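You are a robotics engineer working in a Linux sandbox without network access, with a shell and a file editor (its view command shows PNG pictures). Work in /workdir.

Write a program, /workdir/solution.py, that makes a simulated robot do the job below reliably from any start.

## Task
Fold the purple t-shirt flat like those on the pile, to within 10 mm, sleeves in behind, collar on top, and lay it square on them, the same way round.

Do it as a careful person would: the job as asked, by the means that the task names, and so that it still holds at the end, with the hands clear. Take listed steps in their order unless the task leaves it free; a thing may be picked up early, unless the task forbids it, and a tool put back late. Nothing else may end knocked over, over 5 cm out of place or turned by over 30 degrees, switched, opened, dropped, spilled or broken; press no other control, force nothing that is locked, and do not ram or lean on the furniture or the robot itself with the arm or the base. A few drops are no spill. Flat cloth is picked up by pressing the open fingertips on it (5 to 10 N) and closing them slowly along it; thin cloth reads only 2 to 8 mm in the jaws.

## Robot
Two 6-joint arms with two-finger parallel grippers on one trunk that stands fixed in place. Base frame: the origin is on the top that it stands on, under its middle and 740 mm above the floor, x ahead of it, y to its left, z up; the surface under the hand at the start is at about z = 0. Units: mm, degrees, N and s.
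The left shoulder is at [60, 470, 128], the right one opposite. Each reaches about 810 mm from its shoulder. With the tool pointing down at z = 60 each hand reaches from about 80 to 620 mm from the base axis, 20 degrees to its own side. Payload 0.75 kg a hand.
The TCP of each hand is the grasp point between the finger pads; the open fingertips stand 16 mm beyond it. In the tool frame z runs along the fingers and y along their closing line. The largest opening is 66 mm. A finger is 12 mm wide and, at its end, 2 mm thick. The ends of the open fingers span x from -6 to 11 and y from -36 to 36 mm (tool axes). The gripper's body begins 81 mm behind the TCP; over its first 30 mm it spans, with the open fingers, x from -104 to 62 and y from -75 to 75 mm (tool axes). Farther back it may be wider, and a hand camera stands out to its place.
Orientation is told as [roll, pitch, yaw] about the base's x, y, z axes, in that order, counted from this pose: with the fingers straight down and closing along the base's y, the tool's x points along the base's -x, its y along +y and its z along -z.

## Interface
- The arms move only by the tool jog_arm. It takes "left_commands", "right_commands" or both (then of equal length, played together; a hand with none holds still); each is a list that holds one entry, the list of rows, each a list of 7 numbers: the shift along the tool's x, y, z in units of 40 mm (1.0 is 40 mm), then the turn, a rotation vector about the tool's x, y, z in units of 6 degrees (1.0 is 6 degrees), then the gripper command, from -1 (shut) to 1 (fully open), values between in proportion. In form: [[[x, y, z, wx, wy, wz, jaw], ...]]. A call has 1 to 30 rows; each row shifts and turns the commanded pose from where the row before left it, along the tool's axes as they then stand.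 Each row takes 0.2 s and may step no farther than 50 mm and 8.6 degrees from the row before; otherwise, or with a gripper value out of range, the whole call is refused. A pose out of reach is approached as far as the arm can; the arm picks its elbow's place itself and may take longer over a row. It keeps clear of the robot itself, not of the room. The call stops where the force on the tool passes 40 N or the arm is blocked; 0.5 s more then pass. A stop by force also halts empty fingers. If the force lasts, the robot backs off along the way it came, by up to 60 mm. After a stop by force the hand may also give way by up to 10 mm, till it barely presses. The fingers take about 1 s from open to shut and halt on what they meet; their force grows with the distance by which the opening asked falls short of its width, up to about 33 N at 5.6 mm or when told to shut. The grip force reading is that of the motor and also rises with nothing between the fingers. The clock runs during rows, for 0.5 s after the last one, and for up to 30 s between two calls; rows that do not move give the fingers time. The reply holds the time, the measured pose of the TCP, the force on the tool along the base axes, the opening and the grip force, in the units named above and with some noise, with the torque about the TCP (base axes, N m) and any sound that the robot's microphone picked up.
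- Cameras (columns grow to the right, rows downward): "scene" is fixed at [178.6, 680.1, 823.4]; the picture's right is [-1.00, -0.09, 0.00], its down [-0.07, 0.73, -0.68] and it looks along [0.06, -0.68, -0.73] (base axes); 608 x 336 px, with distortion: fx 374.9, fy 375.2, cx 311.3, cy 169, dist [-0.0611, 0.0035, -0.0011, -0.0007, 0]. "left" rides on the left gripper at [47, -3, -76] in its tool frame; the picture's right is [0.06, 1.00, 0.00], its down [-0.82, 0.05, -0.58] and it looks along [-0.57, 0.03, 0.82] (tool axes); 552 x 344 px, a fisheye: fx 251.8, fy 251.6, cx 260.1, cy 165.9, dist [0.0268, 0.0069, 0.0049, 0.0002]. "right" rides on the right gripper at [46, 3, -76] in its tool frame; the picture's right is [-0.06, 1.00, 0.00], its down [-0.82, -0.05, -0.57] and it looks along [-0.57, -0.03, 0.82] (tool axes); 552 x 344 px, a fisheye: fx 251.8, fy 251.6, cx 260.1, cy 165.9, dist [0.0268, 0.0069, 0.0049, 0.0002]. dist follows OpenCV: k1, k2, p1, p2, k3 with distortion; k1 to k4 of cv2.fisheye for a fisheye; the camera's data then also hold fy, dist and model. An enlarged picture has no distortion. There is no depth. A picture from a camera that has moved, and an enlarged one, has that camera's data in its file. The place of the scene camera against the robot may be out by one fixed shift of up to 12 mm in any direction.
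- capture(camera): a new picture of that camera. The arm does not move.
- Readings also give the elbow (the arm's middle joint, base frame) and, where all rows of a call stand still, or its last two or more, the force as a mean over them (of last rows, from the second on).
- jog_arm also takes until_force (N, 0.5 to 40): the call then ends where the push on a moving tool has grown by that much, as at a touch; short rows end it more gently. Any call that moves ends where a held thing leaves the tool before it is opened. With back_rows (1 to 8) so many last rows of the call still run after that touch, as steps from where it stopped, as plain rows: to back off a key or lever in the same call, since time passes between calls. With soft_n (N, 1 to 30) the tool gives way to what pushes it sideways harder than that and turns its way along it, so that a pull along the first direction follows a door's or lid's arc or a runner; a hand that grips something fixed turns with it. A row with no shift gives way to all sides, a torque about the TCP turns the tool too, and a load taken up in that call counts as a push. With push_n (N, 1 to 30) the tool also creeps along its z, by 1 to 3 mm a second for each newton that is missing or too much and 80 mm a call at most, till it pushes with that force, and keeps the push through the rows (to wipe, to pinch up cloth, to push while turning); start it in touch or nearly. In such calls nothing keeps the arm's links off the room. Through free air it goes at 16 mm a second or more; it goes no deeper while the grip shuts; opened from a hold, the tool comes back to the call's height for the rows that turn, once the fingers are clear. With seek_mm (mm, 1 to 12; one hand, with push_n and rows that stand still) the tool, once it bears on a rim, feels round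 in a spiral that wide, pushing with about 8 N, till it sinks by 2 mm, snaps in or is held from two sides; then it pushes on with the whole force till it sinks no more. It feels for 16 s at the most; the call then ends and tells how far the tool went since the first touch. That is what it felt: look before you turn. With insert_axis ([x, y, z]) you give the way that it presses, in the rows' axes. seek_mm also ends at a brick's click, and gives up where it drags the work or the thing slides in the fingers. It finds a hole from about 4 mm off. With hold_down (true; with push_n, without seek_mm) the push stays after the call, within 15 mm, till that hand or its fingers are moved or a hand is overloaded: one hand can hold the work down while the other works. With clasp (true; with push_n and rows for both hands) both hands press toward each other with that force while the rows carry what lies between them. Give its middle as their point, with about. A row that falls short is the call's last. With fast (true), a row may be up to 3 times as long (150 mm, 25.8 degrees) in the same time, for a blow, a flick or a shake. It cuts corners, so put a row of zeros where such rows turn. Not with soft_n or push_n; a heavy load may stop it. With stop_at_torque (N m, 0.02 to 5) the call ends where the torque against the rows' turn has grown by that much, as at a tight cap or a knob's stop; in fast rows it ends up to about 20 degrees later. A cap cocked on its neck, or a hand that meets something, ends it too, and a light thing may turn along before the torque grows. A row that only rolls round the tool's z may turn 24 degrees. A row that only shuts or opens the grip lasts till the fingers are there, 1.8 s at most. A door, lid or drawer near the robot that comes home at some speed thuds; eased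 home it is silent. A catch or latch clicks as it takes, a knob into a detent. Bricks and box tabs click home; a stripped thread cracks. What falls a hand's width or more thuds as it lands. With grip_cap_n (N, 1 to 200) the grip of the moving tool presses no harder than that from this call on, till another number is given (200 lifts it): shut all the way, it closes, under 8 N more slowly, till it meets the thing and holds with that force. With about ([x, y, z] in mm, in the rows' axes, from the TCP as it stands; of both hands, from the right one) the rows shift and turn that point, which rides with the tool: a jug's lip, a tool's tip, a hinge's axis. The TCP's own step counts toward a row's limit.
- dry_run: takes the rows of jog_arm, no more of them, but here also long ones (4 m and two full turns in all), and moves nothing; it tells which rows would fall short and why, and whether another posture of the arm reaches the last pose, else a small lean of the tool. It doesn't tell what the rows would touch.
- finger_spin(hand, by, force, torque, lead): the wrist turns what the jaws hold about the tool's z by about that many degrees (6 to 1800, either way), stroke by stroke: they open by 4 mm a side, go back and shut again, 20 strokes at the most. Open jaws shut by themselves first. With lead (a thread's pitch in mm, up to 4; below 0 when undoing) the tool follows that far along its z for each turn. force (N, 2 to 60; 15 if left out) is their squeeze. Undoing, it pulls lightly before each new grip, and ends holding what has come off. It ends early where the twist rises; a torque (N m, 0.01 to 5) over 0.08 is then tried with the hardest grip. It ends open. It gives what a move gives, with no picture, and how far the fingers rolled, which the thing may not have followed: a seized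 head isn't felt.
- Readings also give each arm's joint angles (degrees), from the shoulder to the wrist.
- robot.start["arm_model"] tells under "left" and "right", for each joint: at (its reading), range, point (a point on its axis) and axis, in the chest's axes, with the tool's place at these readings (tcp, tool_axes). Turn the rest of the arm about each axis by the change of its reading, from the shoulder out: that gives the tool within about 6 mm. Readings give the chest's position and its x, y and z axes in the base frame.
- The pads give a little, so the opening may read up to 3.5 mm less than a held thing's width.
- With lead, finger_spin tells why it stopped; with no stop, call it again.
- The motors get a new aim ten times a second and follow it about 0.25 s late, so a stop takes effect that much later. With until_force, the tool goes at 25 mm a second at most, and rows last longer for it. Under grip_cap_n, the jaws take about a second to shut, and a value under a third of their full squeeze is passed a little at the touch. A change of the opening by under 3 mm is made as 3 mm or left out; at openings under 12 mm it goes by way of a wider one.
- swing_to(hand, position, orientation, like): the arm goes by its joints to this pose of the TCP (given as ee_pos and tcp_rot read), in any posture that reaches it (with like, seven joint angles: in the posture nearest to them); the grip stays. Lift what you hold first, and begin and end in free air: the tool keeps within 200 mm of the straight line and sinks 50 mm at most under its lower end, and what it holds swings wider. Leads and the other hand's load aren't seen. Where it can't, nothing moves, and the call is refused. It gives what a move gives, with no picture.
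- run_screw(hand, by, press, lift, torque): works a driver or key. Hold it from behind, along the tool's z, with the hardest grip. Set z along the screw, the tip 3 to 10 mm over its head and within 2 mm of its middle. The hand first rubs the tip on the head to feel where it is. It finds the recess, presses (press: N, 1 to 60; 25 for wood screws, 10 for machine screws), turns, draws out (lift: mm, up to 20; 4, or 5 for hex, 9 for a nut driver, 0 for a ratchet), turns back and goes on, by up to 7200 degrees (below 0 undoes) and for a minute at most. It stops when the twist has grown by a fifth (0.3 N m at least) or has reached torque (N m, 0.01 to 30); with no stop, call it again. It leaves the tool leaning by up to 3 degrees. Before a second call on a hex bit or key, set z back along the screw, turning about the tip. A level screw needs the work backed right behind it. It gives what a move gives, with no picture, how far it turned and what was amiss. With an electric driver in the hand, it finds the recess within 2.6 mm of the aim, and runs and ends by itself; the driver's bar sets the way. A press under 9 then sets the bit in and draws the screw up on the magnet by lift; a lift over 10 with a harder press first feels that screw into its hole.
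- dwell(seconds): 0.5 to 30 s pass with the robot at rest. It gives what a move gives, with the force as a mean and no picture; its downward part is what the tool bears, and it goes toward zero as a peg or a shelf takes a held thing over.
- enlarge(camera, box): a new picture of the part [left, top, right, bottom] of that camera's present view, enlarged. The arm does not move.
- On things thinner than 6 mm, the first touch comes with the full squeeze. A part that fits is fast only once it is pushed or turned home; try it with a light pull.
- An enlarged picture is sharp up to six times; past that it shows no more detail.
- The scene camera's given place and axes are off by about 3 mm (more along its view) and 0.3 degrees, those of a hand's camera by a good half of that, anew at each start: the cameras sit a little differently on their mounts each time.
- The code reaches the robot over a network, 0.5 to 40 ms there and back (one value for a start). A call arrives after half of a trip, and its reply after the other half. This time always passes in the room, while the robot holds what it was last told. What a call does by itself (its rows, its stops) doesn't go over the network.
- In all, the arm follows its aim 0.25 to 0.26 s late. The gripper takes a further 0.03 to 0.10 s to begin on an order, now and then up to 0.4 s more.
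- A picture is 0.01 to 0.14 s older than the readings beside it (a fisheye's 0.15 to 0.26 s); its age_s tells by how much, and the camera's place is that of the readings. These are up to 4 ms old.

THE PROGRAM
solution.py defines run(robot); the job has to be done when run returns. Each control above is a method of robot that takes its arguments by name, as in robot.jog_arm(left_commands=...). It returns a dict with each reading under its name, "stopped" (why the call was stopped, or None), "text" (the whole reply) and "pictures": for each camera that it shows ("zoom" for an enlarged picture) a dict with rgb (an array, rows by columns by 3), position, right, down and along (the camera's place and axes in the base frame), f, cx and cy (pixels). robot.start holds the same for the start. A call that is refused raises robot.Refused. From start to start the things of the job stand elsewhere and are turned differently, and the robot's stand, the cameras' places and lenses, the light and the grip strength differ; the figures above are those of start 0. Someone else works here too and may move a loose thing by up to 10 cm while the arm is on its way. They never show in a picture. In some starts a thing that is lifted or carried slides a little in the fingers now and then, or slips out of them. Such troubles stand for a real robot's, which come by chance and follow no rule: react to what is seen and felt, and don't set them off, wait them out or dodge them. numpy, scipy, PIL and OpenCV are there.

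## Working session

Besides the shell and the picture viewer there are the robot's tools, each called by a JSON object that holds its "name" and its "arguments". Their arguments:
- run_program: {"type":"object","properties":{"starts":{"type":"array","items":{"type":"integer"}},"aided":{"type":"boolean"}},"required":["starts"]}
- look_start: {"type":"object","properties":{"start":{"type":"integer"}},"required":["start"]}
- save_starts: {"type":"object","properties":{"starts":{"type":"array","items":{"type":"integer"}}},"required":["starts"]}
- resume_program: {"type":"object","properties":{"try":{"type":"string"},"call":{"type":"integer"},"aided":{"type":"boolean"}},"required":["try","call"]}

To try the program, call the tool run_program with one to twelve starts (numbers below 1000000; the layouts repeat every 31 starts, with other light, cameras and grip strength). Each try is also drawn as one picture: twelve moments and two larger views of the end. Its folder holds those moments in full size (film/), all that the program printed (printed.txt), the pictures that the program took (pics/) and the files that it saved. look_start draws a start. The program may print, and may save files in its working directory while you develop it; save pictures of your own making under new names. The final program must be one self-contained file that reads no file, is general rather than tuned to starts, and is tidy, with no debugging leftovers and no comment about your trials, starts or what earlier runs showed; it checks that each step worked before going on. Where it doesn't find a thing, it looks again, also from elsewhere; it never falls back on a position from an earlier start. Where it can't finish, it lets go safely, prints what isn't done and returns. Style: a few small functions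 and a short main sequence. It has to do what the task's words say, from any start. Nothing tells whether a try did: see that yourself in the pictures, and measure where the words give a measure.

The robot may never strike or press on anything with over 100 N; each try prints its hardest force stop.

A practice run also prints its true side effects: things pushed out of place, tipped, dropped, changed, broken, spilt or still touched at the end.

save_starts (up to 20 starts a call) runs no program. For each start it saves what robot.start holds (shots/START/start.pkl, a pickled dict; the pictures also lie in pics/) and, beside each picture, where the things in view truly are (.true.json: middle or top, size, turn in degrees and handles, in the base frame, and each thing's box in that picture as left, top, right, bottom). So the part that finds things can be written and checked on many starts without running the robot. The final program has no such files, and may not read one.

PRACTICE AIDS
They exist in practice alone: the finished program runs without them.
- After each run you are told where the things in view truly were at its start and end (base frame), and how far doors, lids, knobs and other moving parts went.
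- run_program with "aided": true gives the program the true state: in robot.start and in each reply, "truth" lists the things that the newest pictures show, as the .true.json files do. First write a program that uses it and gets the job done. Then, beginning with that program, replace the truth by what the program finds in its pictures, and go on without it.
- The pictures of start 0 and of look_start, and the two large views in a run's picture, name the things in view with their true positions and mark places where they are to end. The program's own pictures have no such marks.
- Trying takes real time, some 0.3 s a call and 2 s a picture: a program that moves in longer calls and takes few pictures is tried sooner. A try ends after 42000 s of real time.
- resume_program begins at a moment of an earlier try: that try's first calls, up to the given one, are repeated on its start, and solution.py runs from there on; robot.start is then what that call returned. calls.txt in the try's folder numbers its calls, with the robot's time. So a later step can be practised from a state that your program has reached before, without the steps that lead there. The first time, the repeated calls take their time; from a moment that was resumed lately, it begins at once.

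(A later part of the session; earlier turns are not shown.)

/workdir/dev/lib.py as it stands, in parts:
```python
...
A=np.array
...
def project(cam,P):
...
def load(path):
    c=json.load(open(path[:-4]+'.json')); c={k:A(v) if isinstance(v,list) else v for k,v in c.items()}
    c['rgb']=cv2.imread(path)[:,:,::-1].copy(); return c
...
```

{"name": "run_program", "arguments": {"starts": [2,4,10,14], "aided": true}}

```text
start 2: the program ran to its end; ended at 14 s after 10 calls; force stops 0; side effects: choir tee is still touched; picture: runs/005_start2/film.png
truly, at the start (base frame, mm): purple choir t-shirt middle [169.0, 123.0, 30.0], its own corners (two of the hem, then the upper outer ends) [[140.0, 146.0, 2.0], [169.0, 197.0, 2.0], [138.0, 169.0, 23.0], [201.0, 112.0, 1.0]], the middle of its top edge [222.0, 172.0, 3.0], 21% lying open; music book middle [557.0, -403.0, 24.0], turned -1.0 degrees; music book middle [558.0, -403.0, 8.0], turned -1.0 degrees; folded purple t-shirt middle [284.0, -121.0, 52.0], turned -89.0 degrees; folded purple t-shirt middle [285.0, -119.0, 31.0], turned -88.0 degrees; folded purple t-shirt middle [289.0, -127.0, 10.0], turned -91.0 degrees
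truly, at the end (base frame, mm): purple choir t-shirt middle [326.0, 120.0, 451.0], its own corners (two of the hem, then the upper outer ends) [[312.0, 147.0, 599.0], [342.0, 184.0, 545.0], [395.0, 79.0, 300.0], [368.0, 141.0, 301.0]], the middle of its top edge [299.0, 39.0, 285.0], 11% lying open; folded purple t-shirt middle [284.0, -121.0, 52.0], turned -89.0 degrees; folded purple t-shirt middle [285.0, -119.0, 31.0], turned -88.0 degrees; folded purple t-shirt middle [289.0, -127.0, 10.0], turned -91.0 degrees
/workdir/runs/005_start2 Fri Jan  1 18:50:59 2027
#1 jog_arm above t=4.2 dt=4.2 real=3 stop=None
    l p=[106.2, 175.3, 129.8] e=[3.2, 3.6, -0.2] rot=[0.9, -0.3, -36.3] F=[0.8, 0.4, 0.9] gap=53.0 j=[82, -8, 0, 118, -1, 70, 46]
    r p=[200.0, -298.3, 298.8] e=[0.0, 1.7, -1.2] rot=[-1.3, -60.1, 41.1] F=[1.5, 1.1, 2.8] gap=66.0 j=[84, -60, 0, 137, -44, 61, 50]
    own=[[140, 146, 2], [169, 197, 2], [138, 169, 23], [201, 112, 1]] neck=[222.0, 172.0, 3.0] open=0.21 top=78.0
#2 jog_arm grab t=8.2 dt=4.0 real=103 stop=None
    l p=[106.9, 171.1, 18.2] e=[3.9, -0.7, 0.2] rot=[0.6, -0.4, -36.5] F=[-1.0, -0.4, 3.7] gap=4.8 j=[82, 5, 0, 128, -1, 47, 46]
    own=[[143, 150, 1], [171, 200, 2], [140, 174, 23], [201, 112, 1]] neck=[224.0, 171.0, 3.0] open=0.2 top=75.0
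#3 jog_arm lift t=12.0 dt=3.8 real=85 stop=None
    l p=[299.5, 145.2, 630.5] e=[-0.5, -4.8, -9.5] rot=[175.5, -81.3, 131.2] F=[-2.4, 0.8, -3.6] gap=4.8 j=[54, -19, 0, 74, -1, 26, 0]
    own=[[312, 148, 599], [344, 178, 542], [421, 70, 306], [393, 132, 305]] neck=[310.0, 27.0, 286.0] open=0.11 top=657.0
#4 capture scene
#5 capture right
#6 dwell  t=13.0 dt=1.0 real=25 stop=None
    own=[[312, 148, 599], [343, 181, 544], [405, 76, 302], [376, 135, 301]] neck=[305.0, 37.0, 285.0] open=0.11 top=658.0
#7 capture scene
#8 capture right
#9 dwell  t=14.0 dt=1.0 real=21 stop=None
    own=[[312, 147, 599], [342, 184, 545], [395, 79, 300], [368, 141, 301]] neck=[299.0, 39.0, 285.0] open=0.11 top=658.0
#10 zoom right
Fri Jan  1 18:55:01 2027

start 4: the program ran to its end; ended at 15 s after 10 calls; force stops 0; side effects: choir tee is still touched; picture: runs/005_start4/film.png
truly, at the start (base frame, mm): purple choir t-shirt middle [106.0, 150.0, 30.0], its own corners (two of the hem, then the upper outer ends) [[74.0, 168.0, 2.0], [94.0, 223.0, 2.0], [69.0, 190.0, 23.0], [139.0, 143.0, 1.0]], the middle of its top edge [151.0, 206.0, 3.0], 21% lying open; music book middle [557.0, -403.0, 24.0], turned -1.0 degrees; music book middle [558.0, -403.0, 8.0], turned -1.0 degrees; folded purple t-shirt middle [303.0, -111.0, 52.0], turned -89.0 degrees; folded purple t-shirt middle [304.0, -109.0, 31.0], turned -88.0 degrees; folded purple t-shirt middle [308.0, -117.0, 10.0], turned -90.0 degrees
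truly, at the end (base frame, mm): purple choir t-shirt middle [298.0, 105.0, 564.0], its own corners (two of the hem, then the upper outer ends) [[304.0, 70.0, 376.0], [270.0, 100.0, 423.0], [286.0, 93.0, 564.0], [312.0, 112.0, 462.0]], the middle of its top edge [297.0, 131.0, 654.0], 11% lying open; folded purple t-shirt middle [303.0, -111.0, 52.0], turned -89.0 degrees; folded purple t-shirt middle [304.0, -109.0, 31.0], turned -88.0 degrees; folded purple t-shirt middle [308.0, -117.0, 10.0], turned -90.0 degrees
/workdir/runs/005_start4 Fri Jan  1 18:50:59 2027
#1 jog_arm above t=5.1 dt=5.1 real=4 stop=None
    l p=[150.1, 237.6, 132.3] e=[3.6, -0.2, 2.3] rot=[0.4, 0.1, -114.0] F=[0.0, 0.2, 3.3] gap=53.0 j=[69, -18, 0, 127, 0, 70, -45]
    r p=[197.0, -299.0, 299.6] e=[-3.0, 1.0, -0.4] rot=[-0.7, -59.6, 41.2] F=[0.1, 0.9, 1.9] gap=66.0 j=[84, -60, 0, 136, -43, 62, 50]
    own=[[74, 168, 2], [94, 223, 2], [69, 190, 23], [139, 143, 1]] neck=[151.0, 206.0, 3.0] open=0.21 top=78.0
#2 jog_arm grab t=8.7 dt=3.6 real=120 stop=None
    l p=[150.5, 235.3, 21.0] e=[4.0, -2.4, 3.0] rot=[0.8, -0.4, -114.6] F=[-0.5, -1.5, 8.0] gap=8.1 j=[69, -5, 0, 139, 0, 44, -45]
    own=[[74, 168, 2], [99, 223, 1], [69, 198, 18], [138, 144, 1]] neck=[139.0, 216.0, 2.0] open=0.19 top=77.0
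#3 jog_arm lift t=12.6 dt=3.9 real=105 stop=None
    l p=[302.8, 148.5, 631.4] e=[2.8, -1.5, -8.6] rot=[177.8, -81.4, 128.9] F=[-0.6, 3.1, -4.6] gap=7.4 j=[52, -19, 0, 74, 2, 26, -2]
    own=[[305, 53, 377], [269, 84, 421], [286, 91, 563], [319, 106, 460]] neck=[297.0, 131.0, 652.0] open=0.12 top=681.0
#4 capture scene
#5 capture right
#6 dwell  t=13.6 dt=1.0 real=30 stop=None
    own=[[300, 70, 376], [267, 98, 423], [286, 93, 564], [310, 113, 462]] neck=[297.0, 131.0, 654.0] open=0.11 top=683.0
#7 capture scene
#8 capture right
#9 dwell  t=14.7 dt=1.1 real=28 stop=None
    own=[[304, 70, 376], [270, 100, 423], [286, 93, 564], [312, 112, 462]] neck=[297.0, 131.0, 654.0] open=0.11 top=683.0
#10 zoom right
Fri Jan  1 18:55:52 2027

start 10: the program ran to its end; ended at 16 s after 10 calls; force stops 0; side effects: choir tee is still touched; picture: runs/005_start10/film.png
truly, at the start (base frame, mm): purple choir t-shirt middle [200.0, 218.0, 30.0], its own corners (two of the hem, then the upper outer ends) [[165.0, 231.0, 2.0], [177.0, 289.0, 2.0], [157.0, 252.0, 23.0], [234.0, 217.0, 1.0]], the middle of its top edge [235.0, 281.0, 3.0], 21% lying open; music book middle [557.0, -403.0, 24.0], turned -1.0 degrees; music book middle [558.0, -403.0, 8.0], turned -1.0 degrees; folded purple t-shirt middle [231.0, -272.0, 52.0], turned -115.0 degrees; folded purple t-shirt middle [228.0, -268.0, 31.0], turned -114.0 degrees; folded purple t-shirt middle [231.0, -275.0, 10.0], turned -117.0 degrees
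truly, at the end (base frame, mm): purple choir t-shirt middle [307.0, 138.0, 525.0], its own corners (two of the hem, then the upper outer ends) [[304.0, 80.0, 499.0], [246.0, 79.0, 520.0], [280.0, 112.0, 504.0], [359.0, 91.0, 393.0]], the middle of its top edge [320.0, 193.0, 387.0], 12% lying open; folded purple t-shirt middle [231.0, -272.0, 52.0], turned -115.0 degrees; folded purple t-shirt middle [228.0, -268.0, 31.0], turned -114.0 degrees; folded purple t-shirt middle [231.0, -275.0, 10.0], turned -117.0 degrees
/workdir/runs/005_start10 Fri Jan  1 18:50:59 2027
#1 jog_arm above t=5.5 dt=5.5 real=4 stop=None
    l p=[153.7, 165.5, 127.5] e=[1.7, 4.5, -2.5] rot=[0.1, 0.9, -129.5] F=[-0.3, 2.1, -0.4] gap=52.8 j=[73, -4, 0, 114, -1, 70, -56]
    r p=[197.7, -300.8, 299.4] e=[-2.3, -0.8, -0.6] rot=[-0.9, -59.7, 41.0] F=[0.9, 1.4, 2.5] gap=66.1 j=[85, -61, 0, 136, -43, 62, 50]
    own=[[165, 231, 2], [177, 289, 2], [157, 252, 23], [234, 217, 1]] neck=[235.0, 281.0, 3.0] open=0.21 top=78.0
#2 jog_arm grab t=9.3 dt=3.8 real=104 stop=None
    l p=[154.7, 160.1, 27.5] e=[2.7, -0.9, 0.5] rot=[0.6, 0.5, -129.9] F=[-0.6, -0.3, 2.4] gap=4.6 j=[74, 6, 0, 123, -1, 50, -56]
    own=[[165, 232, 2], [173, 287, 2], [154, 249, 22], [234, 217, 1]] neck=[234.0, 279.0, 4.0] open=0.19 top=75.0
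#3 jog_arm lift t=13.4 dt=4.1 real=98 stop=None
    l p=[300.2, 148.5, 634.0] e=[0.2, -1.5, -6.0] rot=[175.8, -81.0, 130.9] F=[-0.8, 2.1, -4.1] gap=4.2 j=[53, -19, 0, 74, 1, 26, -1]
    own=[[308, 77, 499], [253, 74, 518], [284, 108, 505], [371, 88, 394]] neck=[322.0, 191.0, 386.0] open=0.13 top=659.0
#4 capture scene
#5 capture right
#6 dwell  t=14.5 dt=1.1 real=20 stop=None
    own=[[303, 79, 499], [246, 79, 520], [280, 112, 504], [354, 91, 392]] neck=[319.0, 192.0, 387.0] open=0.12 top=660.0
#7 capture scene
#8 capture right
#9 dwell  t=15.6 dt=1.1 real=21 stop=None
    own=[[304, 80, 499], [246, 79, 520], [280, 112, 504], [359, 90, 393]] neck=[320.0, 193.0, 387.0] open=0.12 top=661.0
#10 zoom right
Fri Jan  1 18:55:16 2027

start 14: the program ran to its end; ended at 13 s after 10 calls; force stops 0; side effects: choir tee is still touched; picture: runs/005_start14/film.png
truly, at the start (base frame, mm): purple choir t-shirt middle [158.0, 104.0, 30.0], its own corners (two of the hem, then the upper outer ends) [[126.0, 122.0, 2.0], [146.0, 177.0, 2.0], [120.0, 144.0, 23.0], [191.0, 98.0, 1.0]], the middle of its top edge [203.0, 160.0, 3.0], 21% lying open; music book middle [507.0, -453.0, 24.0], turned -1.0 degrees; music book middle [508.0, -453.0, 8.0], turned -1.0 degrees; folded purple t-shirt middle [127.0, -220.0, 52.0], turned -65.0 degrees; stock box middle [580.0, 450.0, 28.0], turned -95.0 degrees; folded purple t-shirt middle [126.0, -226.0, 31.0], turned -64.0 degrees; folded purple t-shirt middle [134.0, -227.0, 10.0], turned -67.0 degrees
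truly, at the end (base frame, mm): purple choir t-shirt middle [309.0, 124.0, 508.0], its own corners (two of the hem, then the upper outer ends) [[276.0, 81.0, 411.0], [342.0, 78.0, 320.0], [340.0, 152.0, 341.0], [335.0, 62.0, 538.0]], the middle of its top edge [341.0, 121.0, 519.0], 11% lying open; folded purple t-shirt middle [127.0, -220.0, 52.0], turned -65.0 degrees; folded purple t-shirt middle [126.0, -226.0, 31.0], turned -64.0 degrees; folded purple t-shirt middle [134.0, -227.0, 10.0], turned -67.0 degrees; music book middle [507.0, -453.0, 24.0], turned -1.0 degrees; music book middle [508.0, -453.0, 8.0], turned -1.0 degrees
/workdir/runs/005_start14 Fri Jan  1 18:51:00 2027
#1 jog_arm above t=4.1 dt=4.1 real=3 stop=None
    l p=[211.1, 54.3, 127.8] e=[1.3, 5.0, -2.2] rot=[1.0, 0.6, -46.3] F=[-2.5, 4.6, -1.0] gap=53.0 j=[70, 19, 0, 84, -1, 78, 24]
    r p=[197.5, -300.0, 298.8] e=[-2.5, 0.0, -1.2] rot=[-1.0, -59.8, 41.0] F=[0.8, 1.1, 2.1] gap=66.0 j=[85, -60, 0, 137, -44, 62, 51]
    own=[[126, 122, 2], [146, 177, 2], [120, 144, 23], [191, 98, 1]] neck=[203.0, 160.0, 3.0] open=0.21 top=78.0
#2 jog_arm grab t=7.7 dt=3.6 real=103 stop=None
    l p=[212.7, 50.5, 43.6] e=[2.9, 1.2, 1.6] rot=[0.7, -0.3, -46.5] F=[1.0, -1.3, 1.8] gap=4.8 j=[70, 24, 0, 92, -1, 64, 24]
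    own=[[125, 121, 2], [145, 175, 2], [120, 143, 22], [192, 97, 1]] neck=[205.0, 158.0, 3.0] open=0.19 top=79.0
#3 jog_arm lift t=11.2 dt=3.5 real=76 stop=None
    l p=[297.4, 147.2, 632.0] e=[-2.6, -2.8, -8.0] rot=[176.1, -81.3, 130.7] F=[-3.1, 2.2, -5.0] gap=4.8 j=[54, -19, 0, 74, -2, 26, 1]
    own=[[275, 65, 413], [358, 105, 318], [356, 168, 343], [337, 64, 537]] neck=[345.0, 127.0, 518.0] open=0.13 top=663.0
#4 capture scene
#5 capture right
#6 dwell  t=12.2 dt=1.0 real=22 stop=None
    own=[[280, 86, 409], [350, 79, 320], [345, 165, 341], [336, 62, 538]] neck=[342.0, 121.0, 519.0] open=0.12 top=664.0
#7 capture scene
#8 capture right
#9 dwell  t=13.3 dt=1.1 real=21 stop=None
    own=[[276, 81, 411], [343, 79, 320], [341, 153, 341], [335, 62, 538]] neck=[341.0, 121.0, 519.0] open=0.11 top=665.0
#10 zoom right
Fri Jan  1 18:54:52 2027
```

```bash
cd /workdir; cat > dev/sheet.py <<'E'
import sys,cv2,numpy as np,glob,os
# usage: sheet.py ncol width files...
nc=int(sys.argv[1]); W=int(sys.argv[2]); fs=sys.argv[3:]
ims=[]
for f in fs:
    im=cv2.imread(f)
    if im is None: im=np.zeros((336,608,3),np.uint8)
    H=int(W*float(os.environ.get('AR',0.6))); s=min(W/im.shape[1],H/im.shape[0])
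    im=cv2.resize(im,None,fx=s,fy=s,interpolation=cv2.INTER_AREA if s<1 else cv2.INTER_CUBIC)
    o=np.zeros((H,W,3),np.uint8); o[:im.shape[0],:im.shape[1]]=im[:H,:W]
    t=f.split('/'); name=(next((x for x in t if 'start' in x),'').replace('_start','/')+' '+t[-1][:-4])
    cv2.putText(o,name,(3,13),0,0.45,(0,0,0),3); cv2.putText(o,name,(3,13),0,0.45,(0,255,255),1); ims.append(o)
while len(ims)%nc: ims.append(np.zeros_like(ims[0]))
cv2.imwrite('/tmp/a.png',np.vstack([np.hstack(ims[i:i+nc]) for i in range(0,len(ims),nc)]))
E
python dev/sheet.py 3 560 $(for s in 2 4 10 14; do echo runs/005_start$s/pics/{007_scene,008_right,010_zoom}.png; done); ls runs/005_start2/pics
```

```text
000_left.json
000_left.png
000_right.json
000_right.png
000_scene.json
000_scene.png
005_scene.json
005_scene.png
006_right.json
006_right.png
008_scene.json
008_scene.png
009_right.json
009_right.png
011_zoom.json
011_zoom.png[ WARN:0@0.007] global loadsave.cpp:275 findDecoder imread_('runs/005_start2/pics/007_scene.png'): can't open/read file: check file path/integrity
[ WARN:0@0.009] global loadsave.cpp:275 findDecoder imread_('runs/005_start2/pics/008_right.png'): can't open/read file: check file path/integrity
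[ WARN:0@0.011] global loadsave.cpp:275 findDecoder imread_('runs/005_start2/pics/010_zoom.png'): can't open/read file: check file path/integrity
[ WARN:0@0.013] global loadsave.cpp:275 findDecoder imread_('runs/005_start4/pics/007_scene.png'): can't open/read file: check file path/integrity
[ WARN:0@0.015] global loadsave.cpp:275 findDecoder imread_('runs/005_start4/pics/008_right.png'): can't open/read file: check file path/integrity
[ WARN:0@0.016] global loadsave.cpp:275 findDecoder imread_('runs/005_start4/pics/010_zoom.png'): can't open/read file: check file path/integrity
[ WARN:0@0.018] global loadsave.cpp:275 findDecoder imread_('runs/005_start10/pics/007_scene.png'): can't open/read file: check file path/integrity
[ WARN:0@0.020] global loadsave.cpp:275 findDecoder imread_('runs/005_start10/pics/008_right.png'): can't open/read file: check file path/integrity
[ WARN:0@0.021] global loadsave.cpp:275 findDecoder imread_('runs/005_start10/pics/010_zoom.png'): can't open/read file: check file path/integrity
[ WARN:0@0.023] global loadsave.cpp:275 findDecoder imread_('runs/005_start14/pics/007_scene.png'): can't open/read file: check file path/integrity
[ WARN:0@0.024] global loadsave.cpp:275 findDecoder imread_('runs/005_start14/pics/008_right.png'): can't open/read file: check file path/integrity
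[ WARN:0@0.026] global loadsave.cpp:275 findDecoder imread_('runs/005_start14/pics/010_zoom.png'): can't open/read file: check file path/integrity
```

View /tmp/a.png

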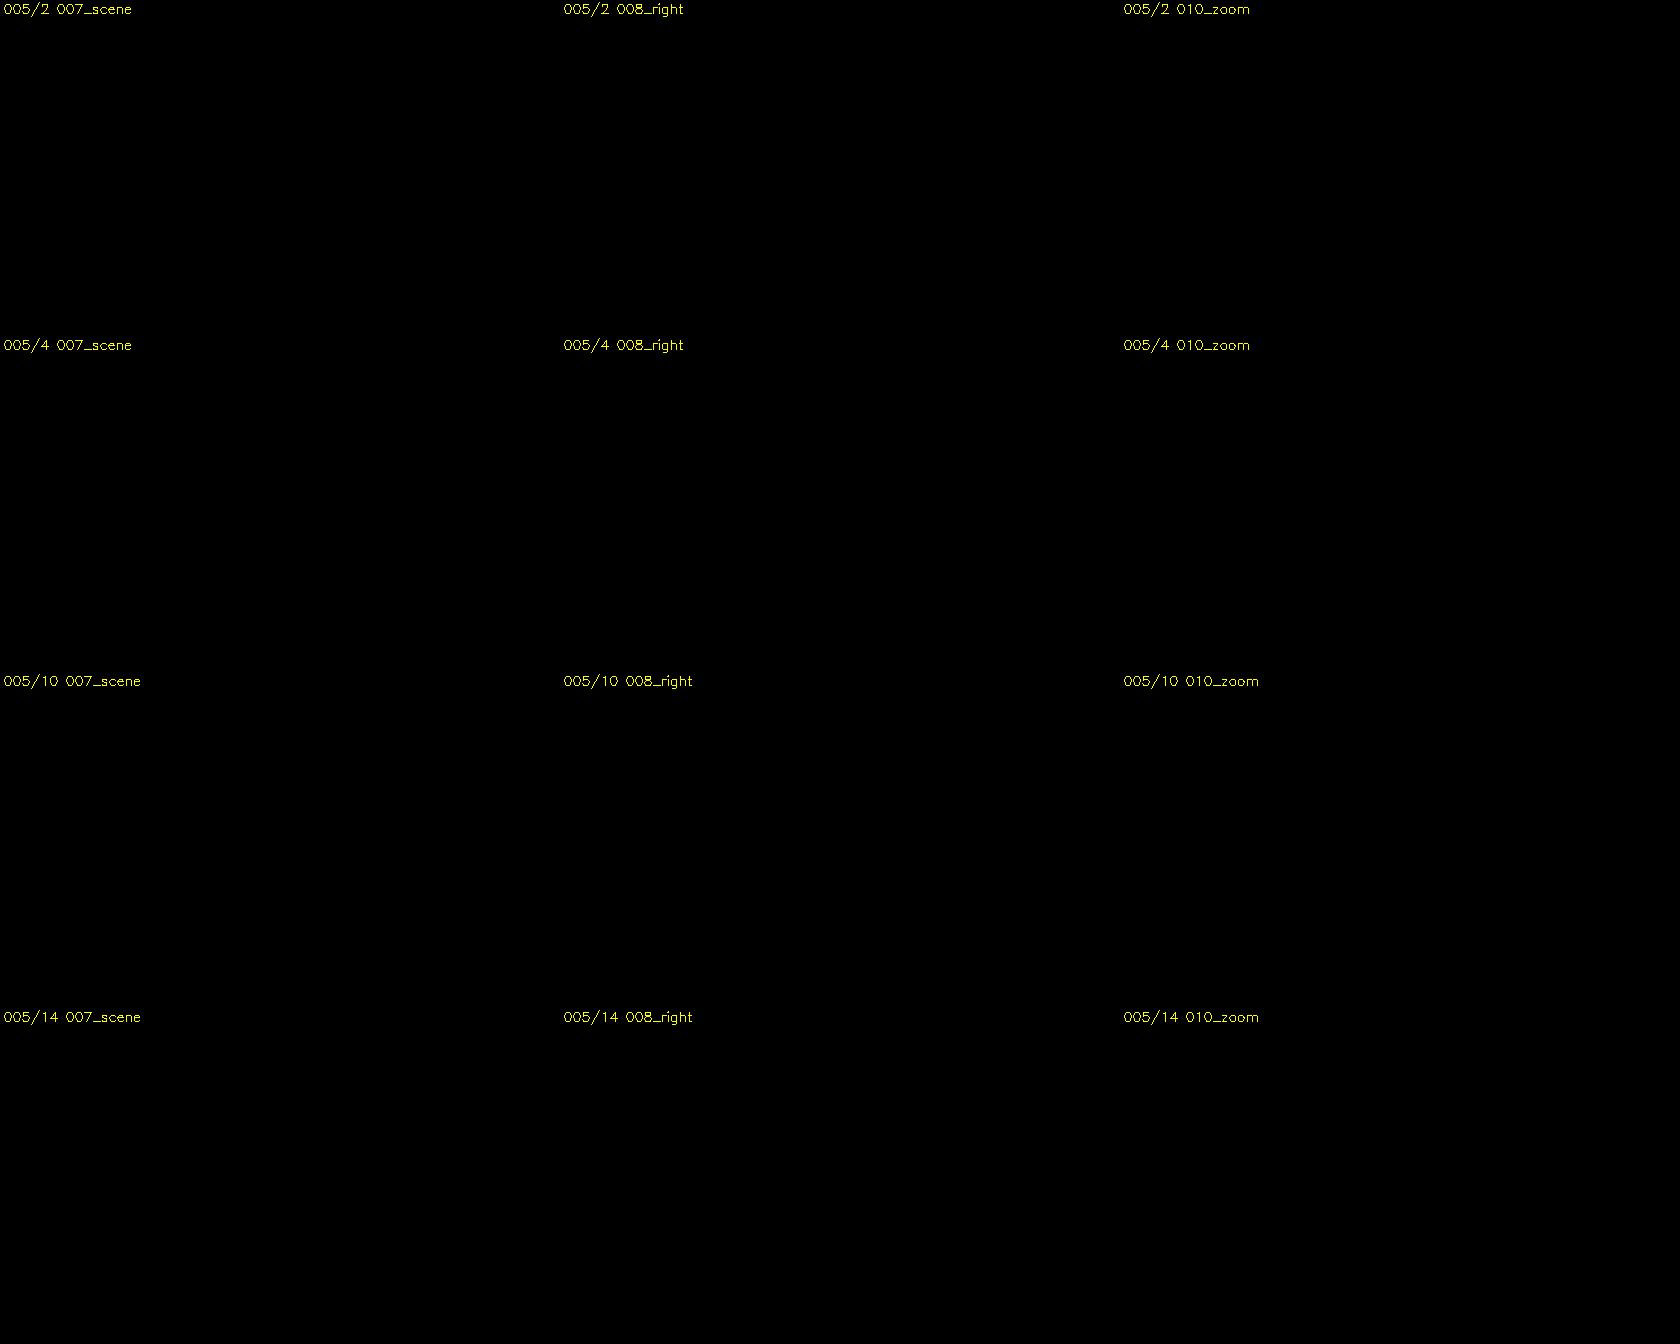

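```bash
cd /workdir; python dev/sheet.py 3 500 $(for s in 2 4 10 14; do d=runs/005_start$s/pics; ls $d/*scene.png | tail -1;  ls $d/*right.png | tail -1; ls $d/*zoom.png | tail -1; done); cat runs/005_start2/calls.txt | head -4
```

```text
1 4.2 s jog_arm
2 8.2 s jog_arm
3 12.0 s jog_arm
4 12.0 s capture
```

View /tmp/a.png

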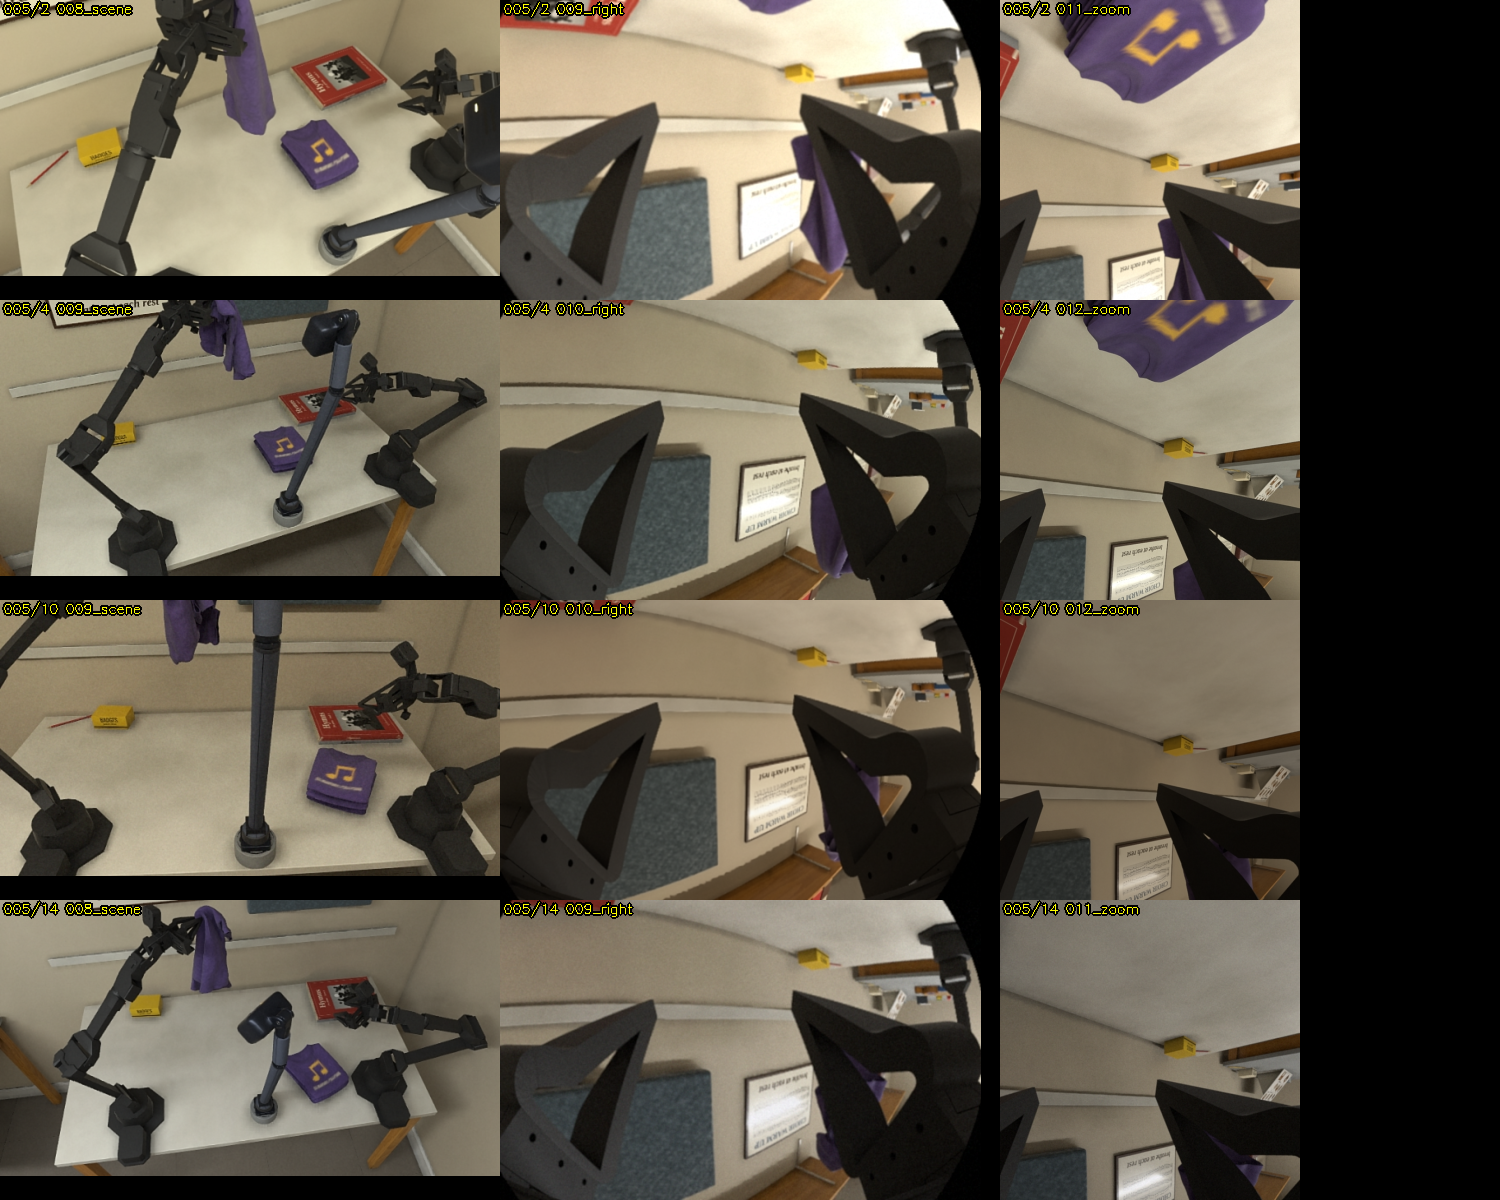

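```bash
cd /workdir/dev; cat > /tmp/camerr.py <<'E'
import sys; sys.path.insert(0,'/workdir/dev')
from lib import *
import pickle
from scipy.optimize import least_squares
def corners(t):
    sx,sy,sz=t['size']; R=Ro.from_euler('z',t['yaw'],degrees=True).as_matrix()
    return A([t['centre']+R@A([a*sx,b*sy,c*sz])/2 for a in(-1,1) for b in(-1,1) for c in(-1,1)])
for s in range(31):
    d=pickle.load(open(f'../shots/{s}/start.pkl','rb')); out=f'{s:2d}'
    for c in ('scene','left','right'):
        cam=d['pictures'][c]; T=json.load(open(f'../shots/{s}/pics/000_{c}.true.json'))['things']
        H,W=cam['rgb'].shape[:2]; es=[]
        for t in T:
            if 'box' in t and 'size' in t and t['name']!='pencil':
                b=A(t['box'],float)
                if b[0]>0 and b[1]>0 and b[2]<W and b[3]<H:
                    u=project(cam,corners(t)); p=np.r_[u.min(0),u.max(0)]
                    es.append(((b-p)[:2]+(b-p)[2:])/2)
        out+=f'  {c}: '+(str(np.round(np.degrees(np.mean(es,0)/cam['f']),1)) if es else '-').ljust(14)
    print(out)
E
python /tmp/camerr.py
```

```text
 0  scene: [0.4 0.4]       left: [1.  0.2]       right: [-1.2 -7.8]   
 1  scene: [0.4 0.3]       left: -               right: [-1.8 -7.9]   
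 2  scene: [-0.2  1. ]     left: -               right: [-4.2 -8.1]   
 3  scene: [-0.2  0.7]     left: [-0.8  0.4]     right: [ 1.7 -8. ]   
 4  scene: [-0.  1.]       left: -               right: [ 3.9 -6.5]   
 5  scene: [-0.1 -0.2]     left: -               right: [-7.2 16.4]   
 6  scene: [-2.5  0.6]     left: -               right: [ -1.  -10.5] 
 7  scene: [-0.9  1.1]     left: [-1.4  0.2]     right: [-0.2 -7.8]   
 8  scene: [-0.4  1.5]     left: -               right: [-0.5 -8.4]   
 9  scene: [-0.4  0.3]     left: -               right: [-3.  -7.9]   
10  scene: [-0.3  0.8]     left: -               right: [ 2.9 -7.7]   
11  scene: [-0.1 -0.3]     left: [2.2 0.5]       right: [-2.5 -0.4]   
12  scene: [-0.8  0.9]     left: [-2.2  4. ]     right: [-0.8 -9.1]   
13  scene: [-0.6  0.5]     left: [ 1.8 -2.7]     right: [-1.1 -4.2]   
14  scene: [0.1 0.8]       left: [0. 1.]         right: [ 0.3 -8.6]   
15  scene: [-0.1  0.5]     left: [-0.5 -0.3]     right: [ 0.6 -0.4]   
16  scene: [1.9 1.5]       left: -               right: [ 3.6 -5.8]   
17  scene: [-0.1  0.8]     left: -               right: [ 4.  -7.9]   
18  scene: [0.8 1.1]       left: -               right: [ 2.1 -7.9]   
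19  scene: [-0.2  1.3]     left: -               right: [ 3.4 -7. ]   
20  scene: [0.5 0.3]       left: -               right: [  0.  -10.2] 
21  scene: [0.2 0.1]       left: [-1.2  3.3]     right: [-0.3 -7.8]   
22  scene: -               left: -               right: -             
23  scene: [-0.3  0.6]     left: [1.5 0.2]       right: [ 1.6 -8.6]   
24  scene: [-0.1  0.7]     left: [-0.4  1.6]     right: [ 0.7 -9.8]   
25  scene: [-0.6  0.6]     left: [3.9 0.6]       right: [ 1.1 -7.3]   
26  scene: [-0.3  0.6]     left: [-2.4 -1.3]     right: [-4.5 -7.8]   
27  scene: [1.4 0.8]       left: [-1.3 -0.9]     right: [ 4.  -8.2]   
28  scene: [0.1 0.7]       left: [-0.5 -0. ]     right: [ 1.1 -9.1]   
29  scene: -               left: -               right: -             
30  scene: [0.2 1.2]       left: -               right: [ 0.5 -7.3]   
```

```bash
cd /workdir/dev; cat > /tmp/ov.py <<'E'
import sys; sys.path.insert(0,'/workdir/dev')
from lib import *
import pickle
def top(t):
    sx,sy,sz=t['size']; R=Ro.from_euler('z',t['yaw'],degrees=True).as_matrix()
    c=A([t['centre']+R@A([a*sx,b*sy,sz])/2 for a,b in((-1,-1),(1,-1),(1,1),(-1,1),(-1,-1))])
    return np.vstack([np.linspace(c[i],c[i+1],10) for i in range(4)])
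ims=[]
for s in (0,2,4,6,12,20):
    d=pickle.load(open(f'../shots/{s}/start.pkl','rb')); row=[]
    for c in ('scene','right'):
        cam=d['pictures'][c]; T=json.load(open(f'../shots/{s}/pics/000_{c}.true.json'))['things']
        im=cam['rgb'][:,:,::-1].copy()
        for t in T:
            if 'size' in t and t['centre'][2] in (24,52,28):
                cv2.polylines(im,[(project(cam,top(t))*16).astype(np.int32)],0,(0,255,0),1,cv2.LINE_AA,4)
        row.append(im[:300,200:] if c=='scene' else im[:300,110:480])
    ims.append(np.hstack(row))
cv2.imwrite('/tmp/a.png',np.vstack([np.hstack(ims[i:i+2]) for i in (0,2,4)]))
E
python /tmp/ov.py
```

```text
(no output)
```

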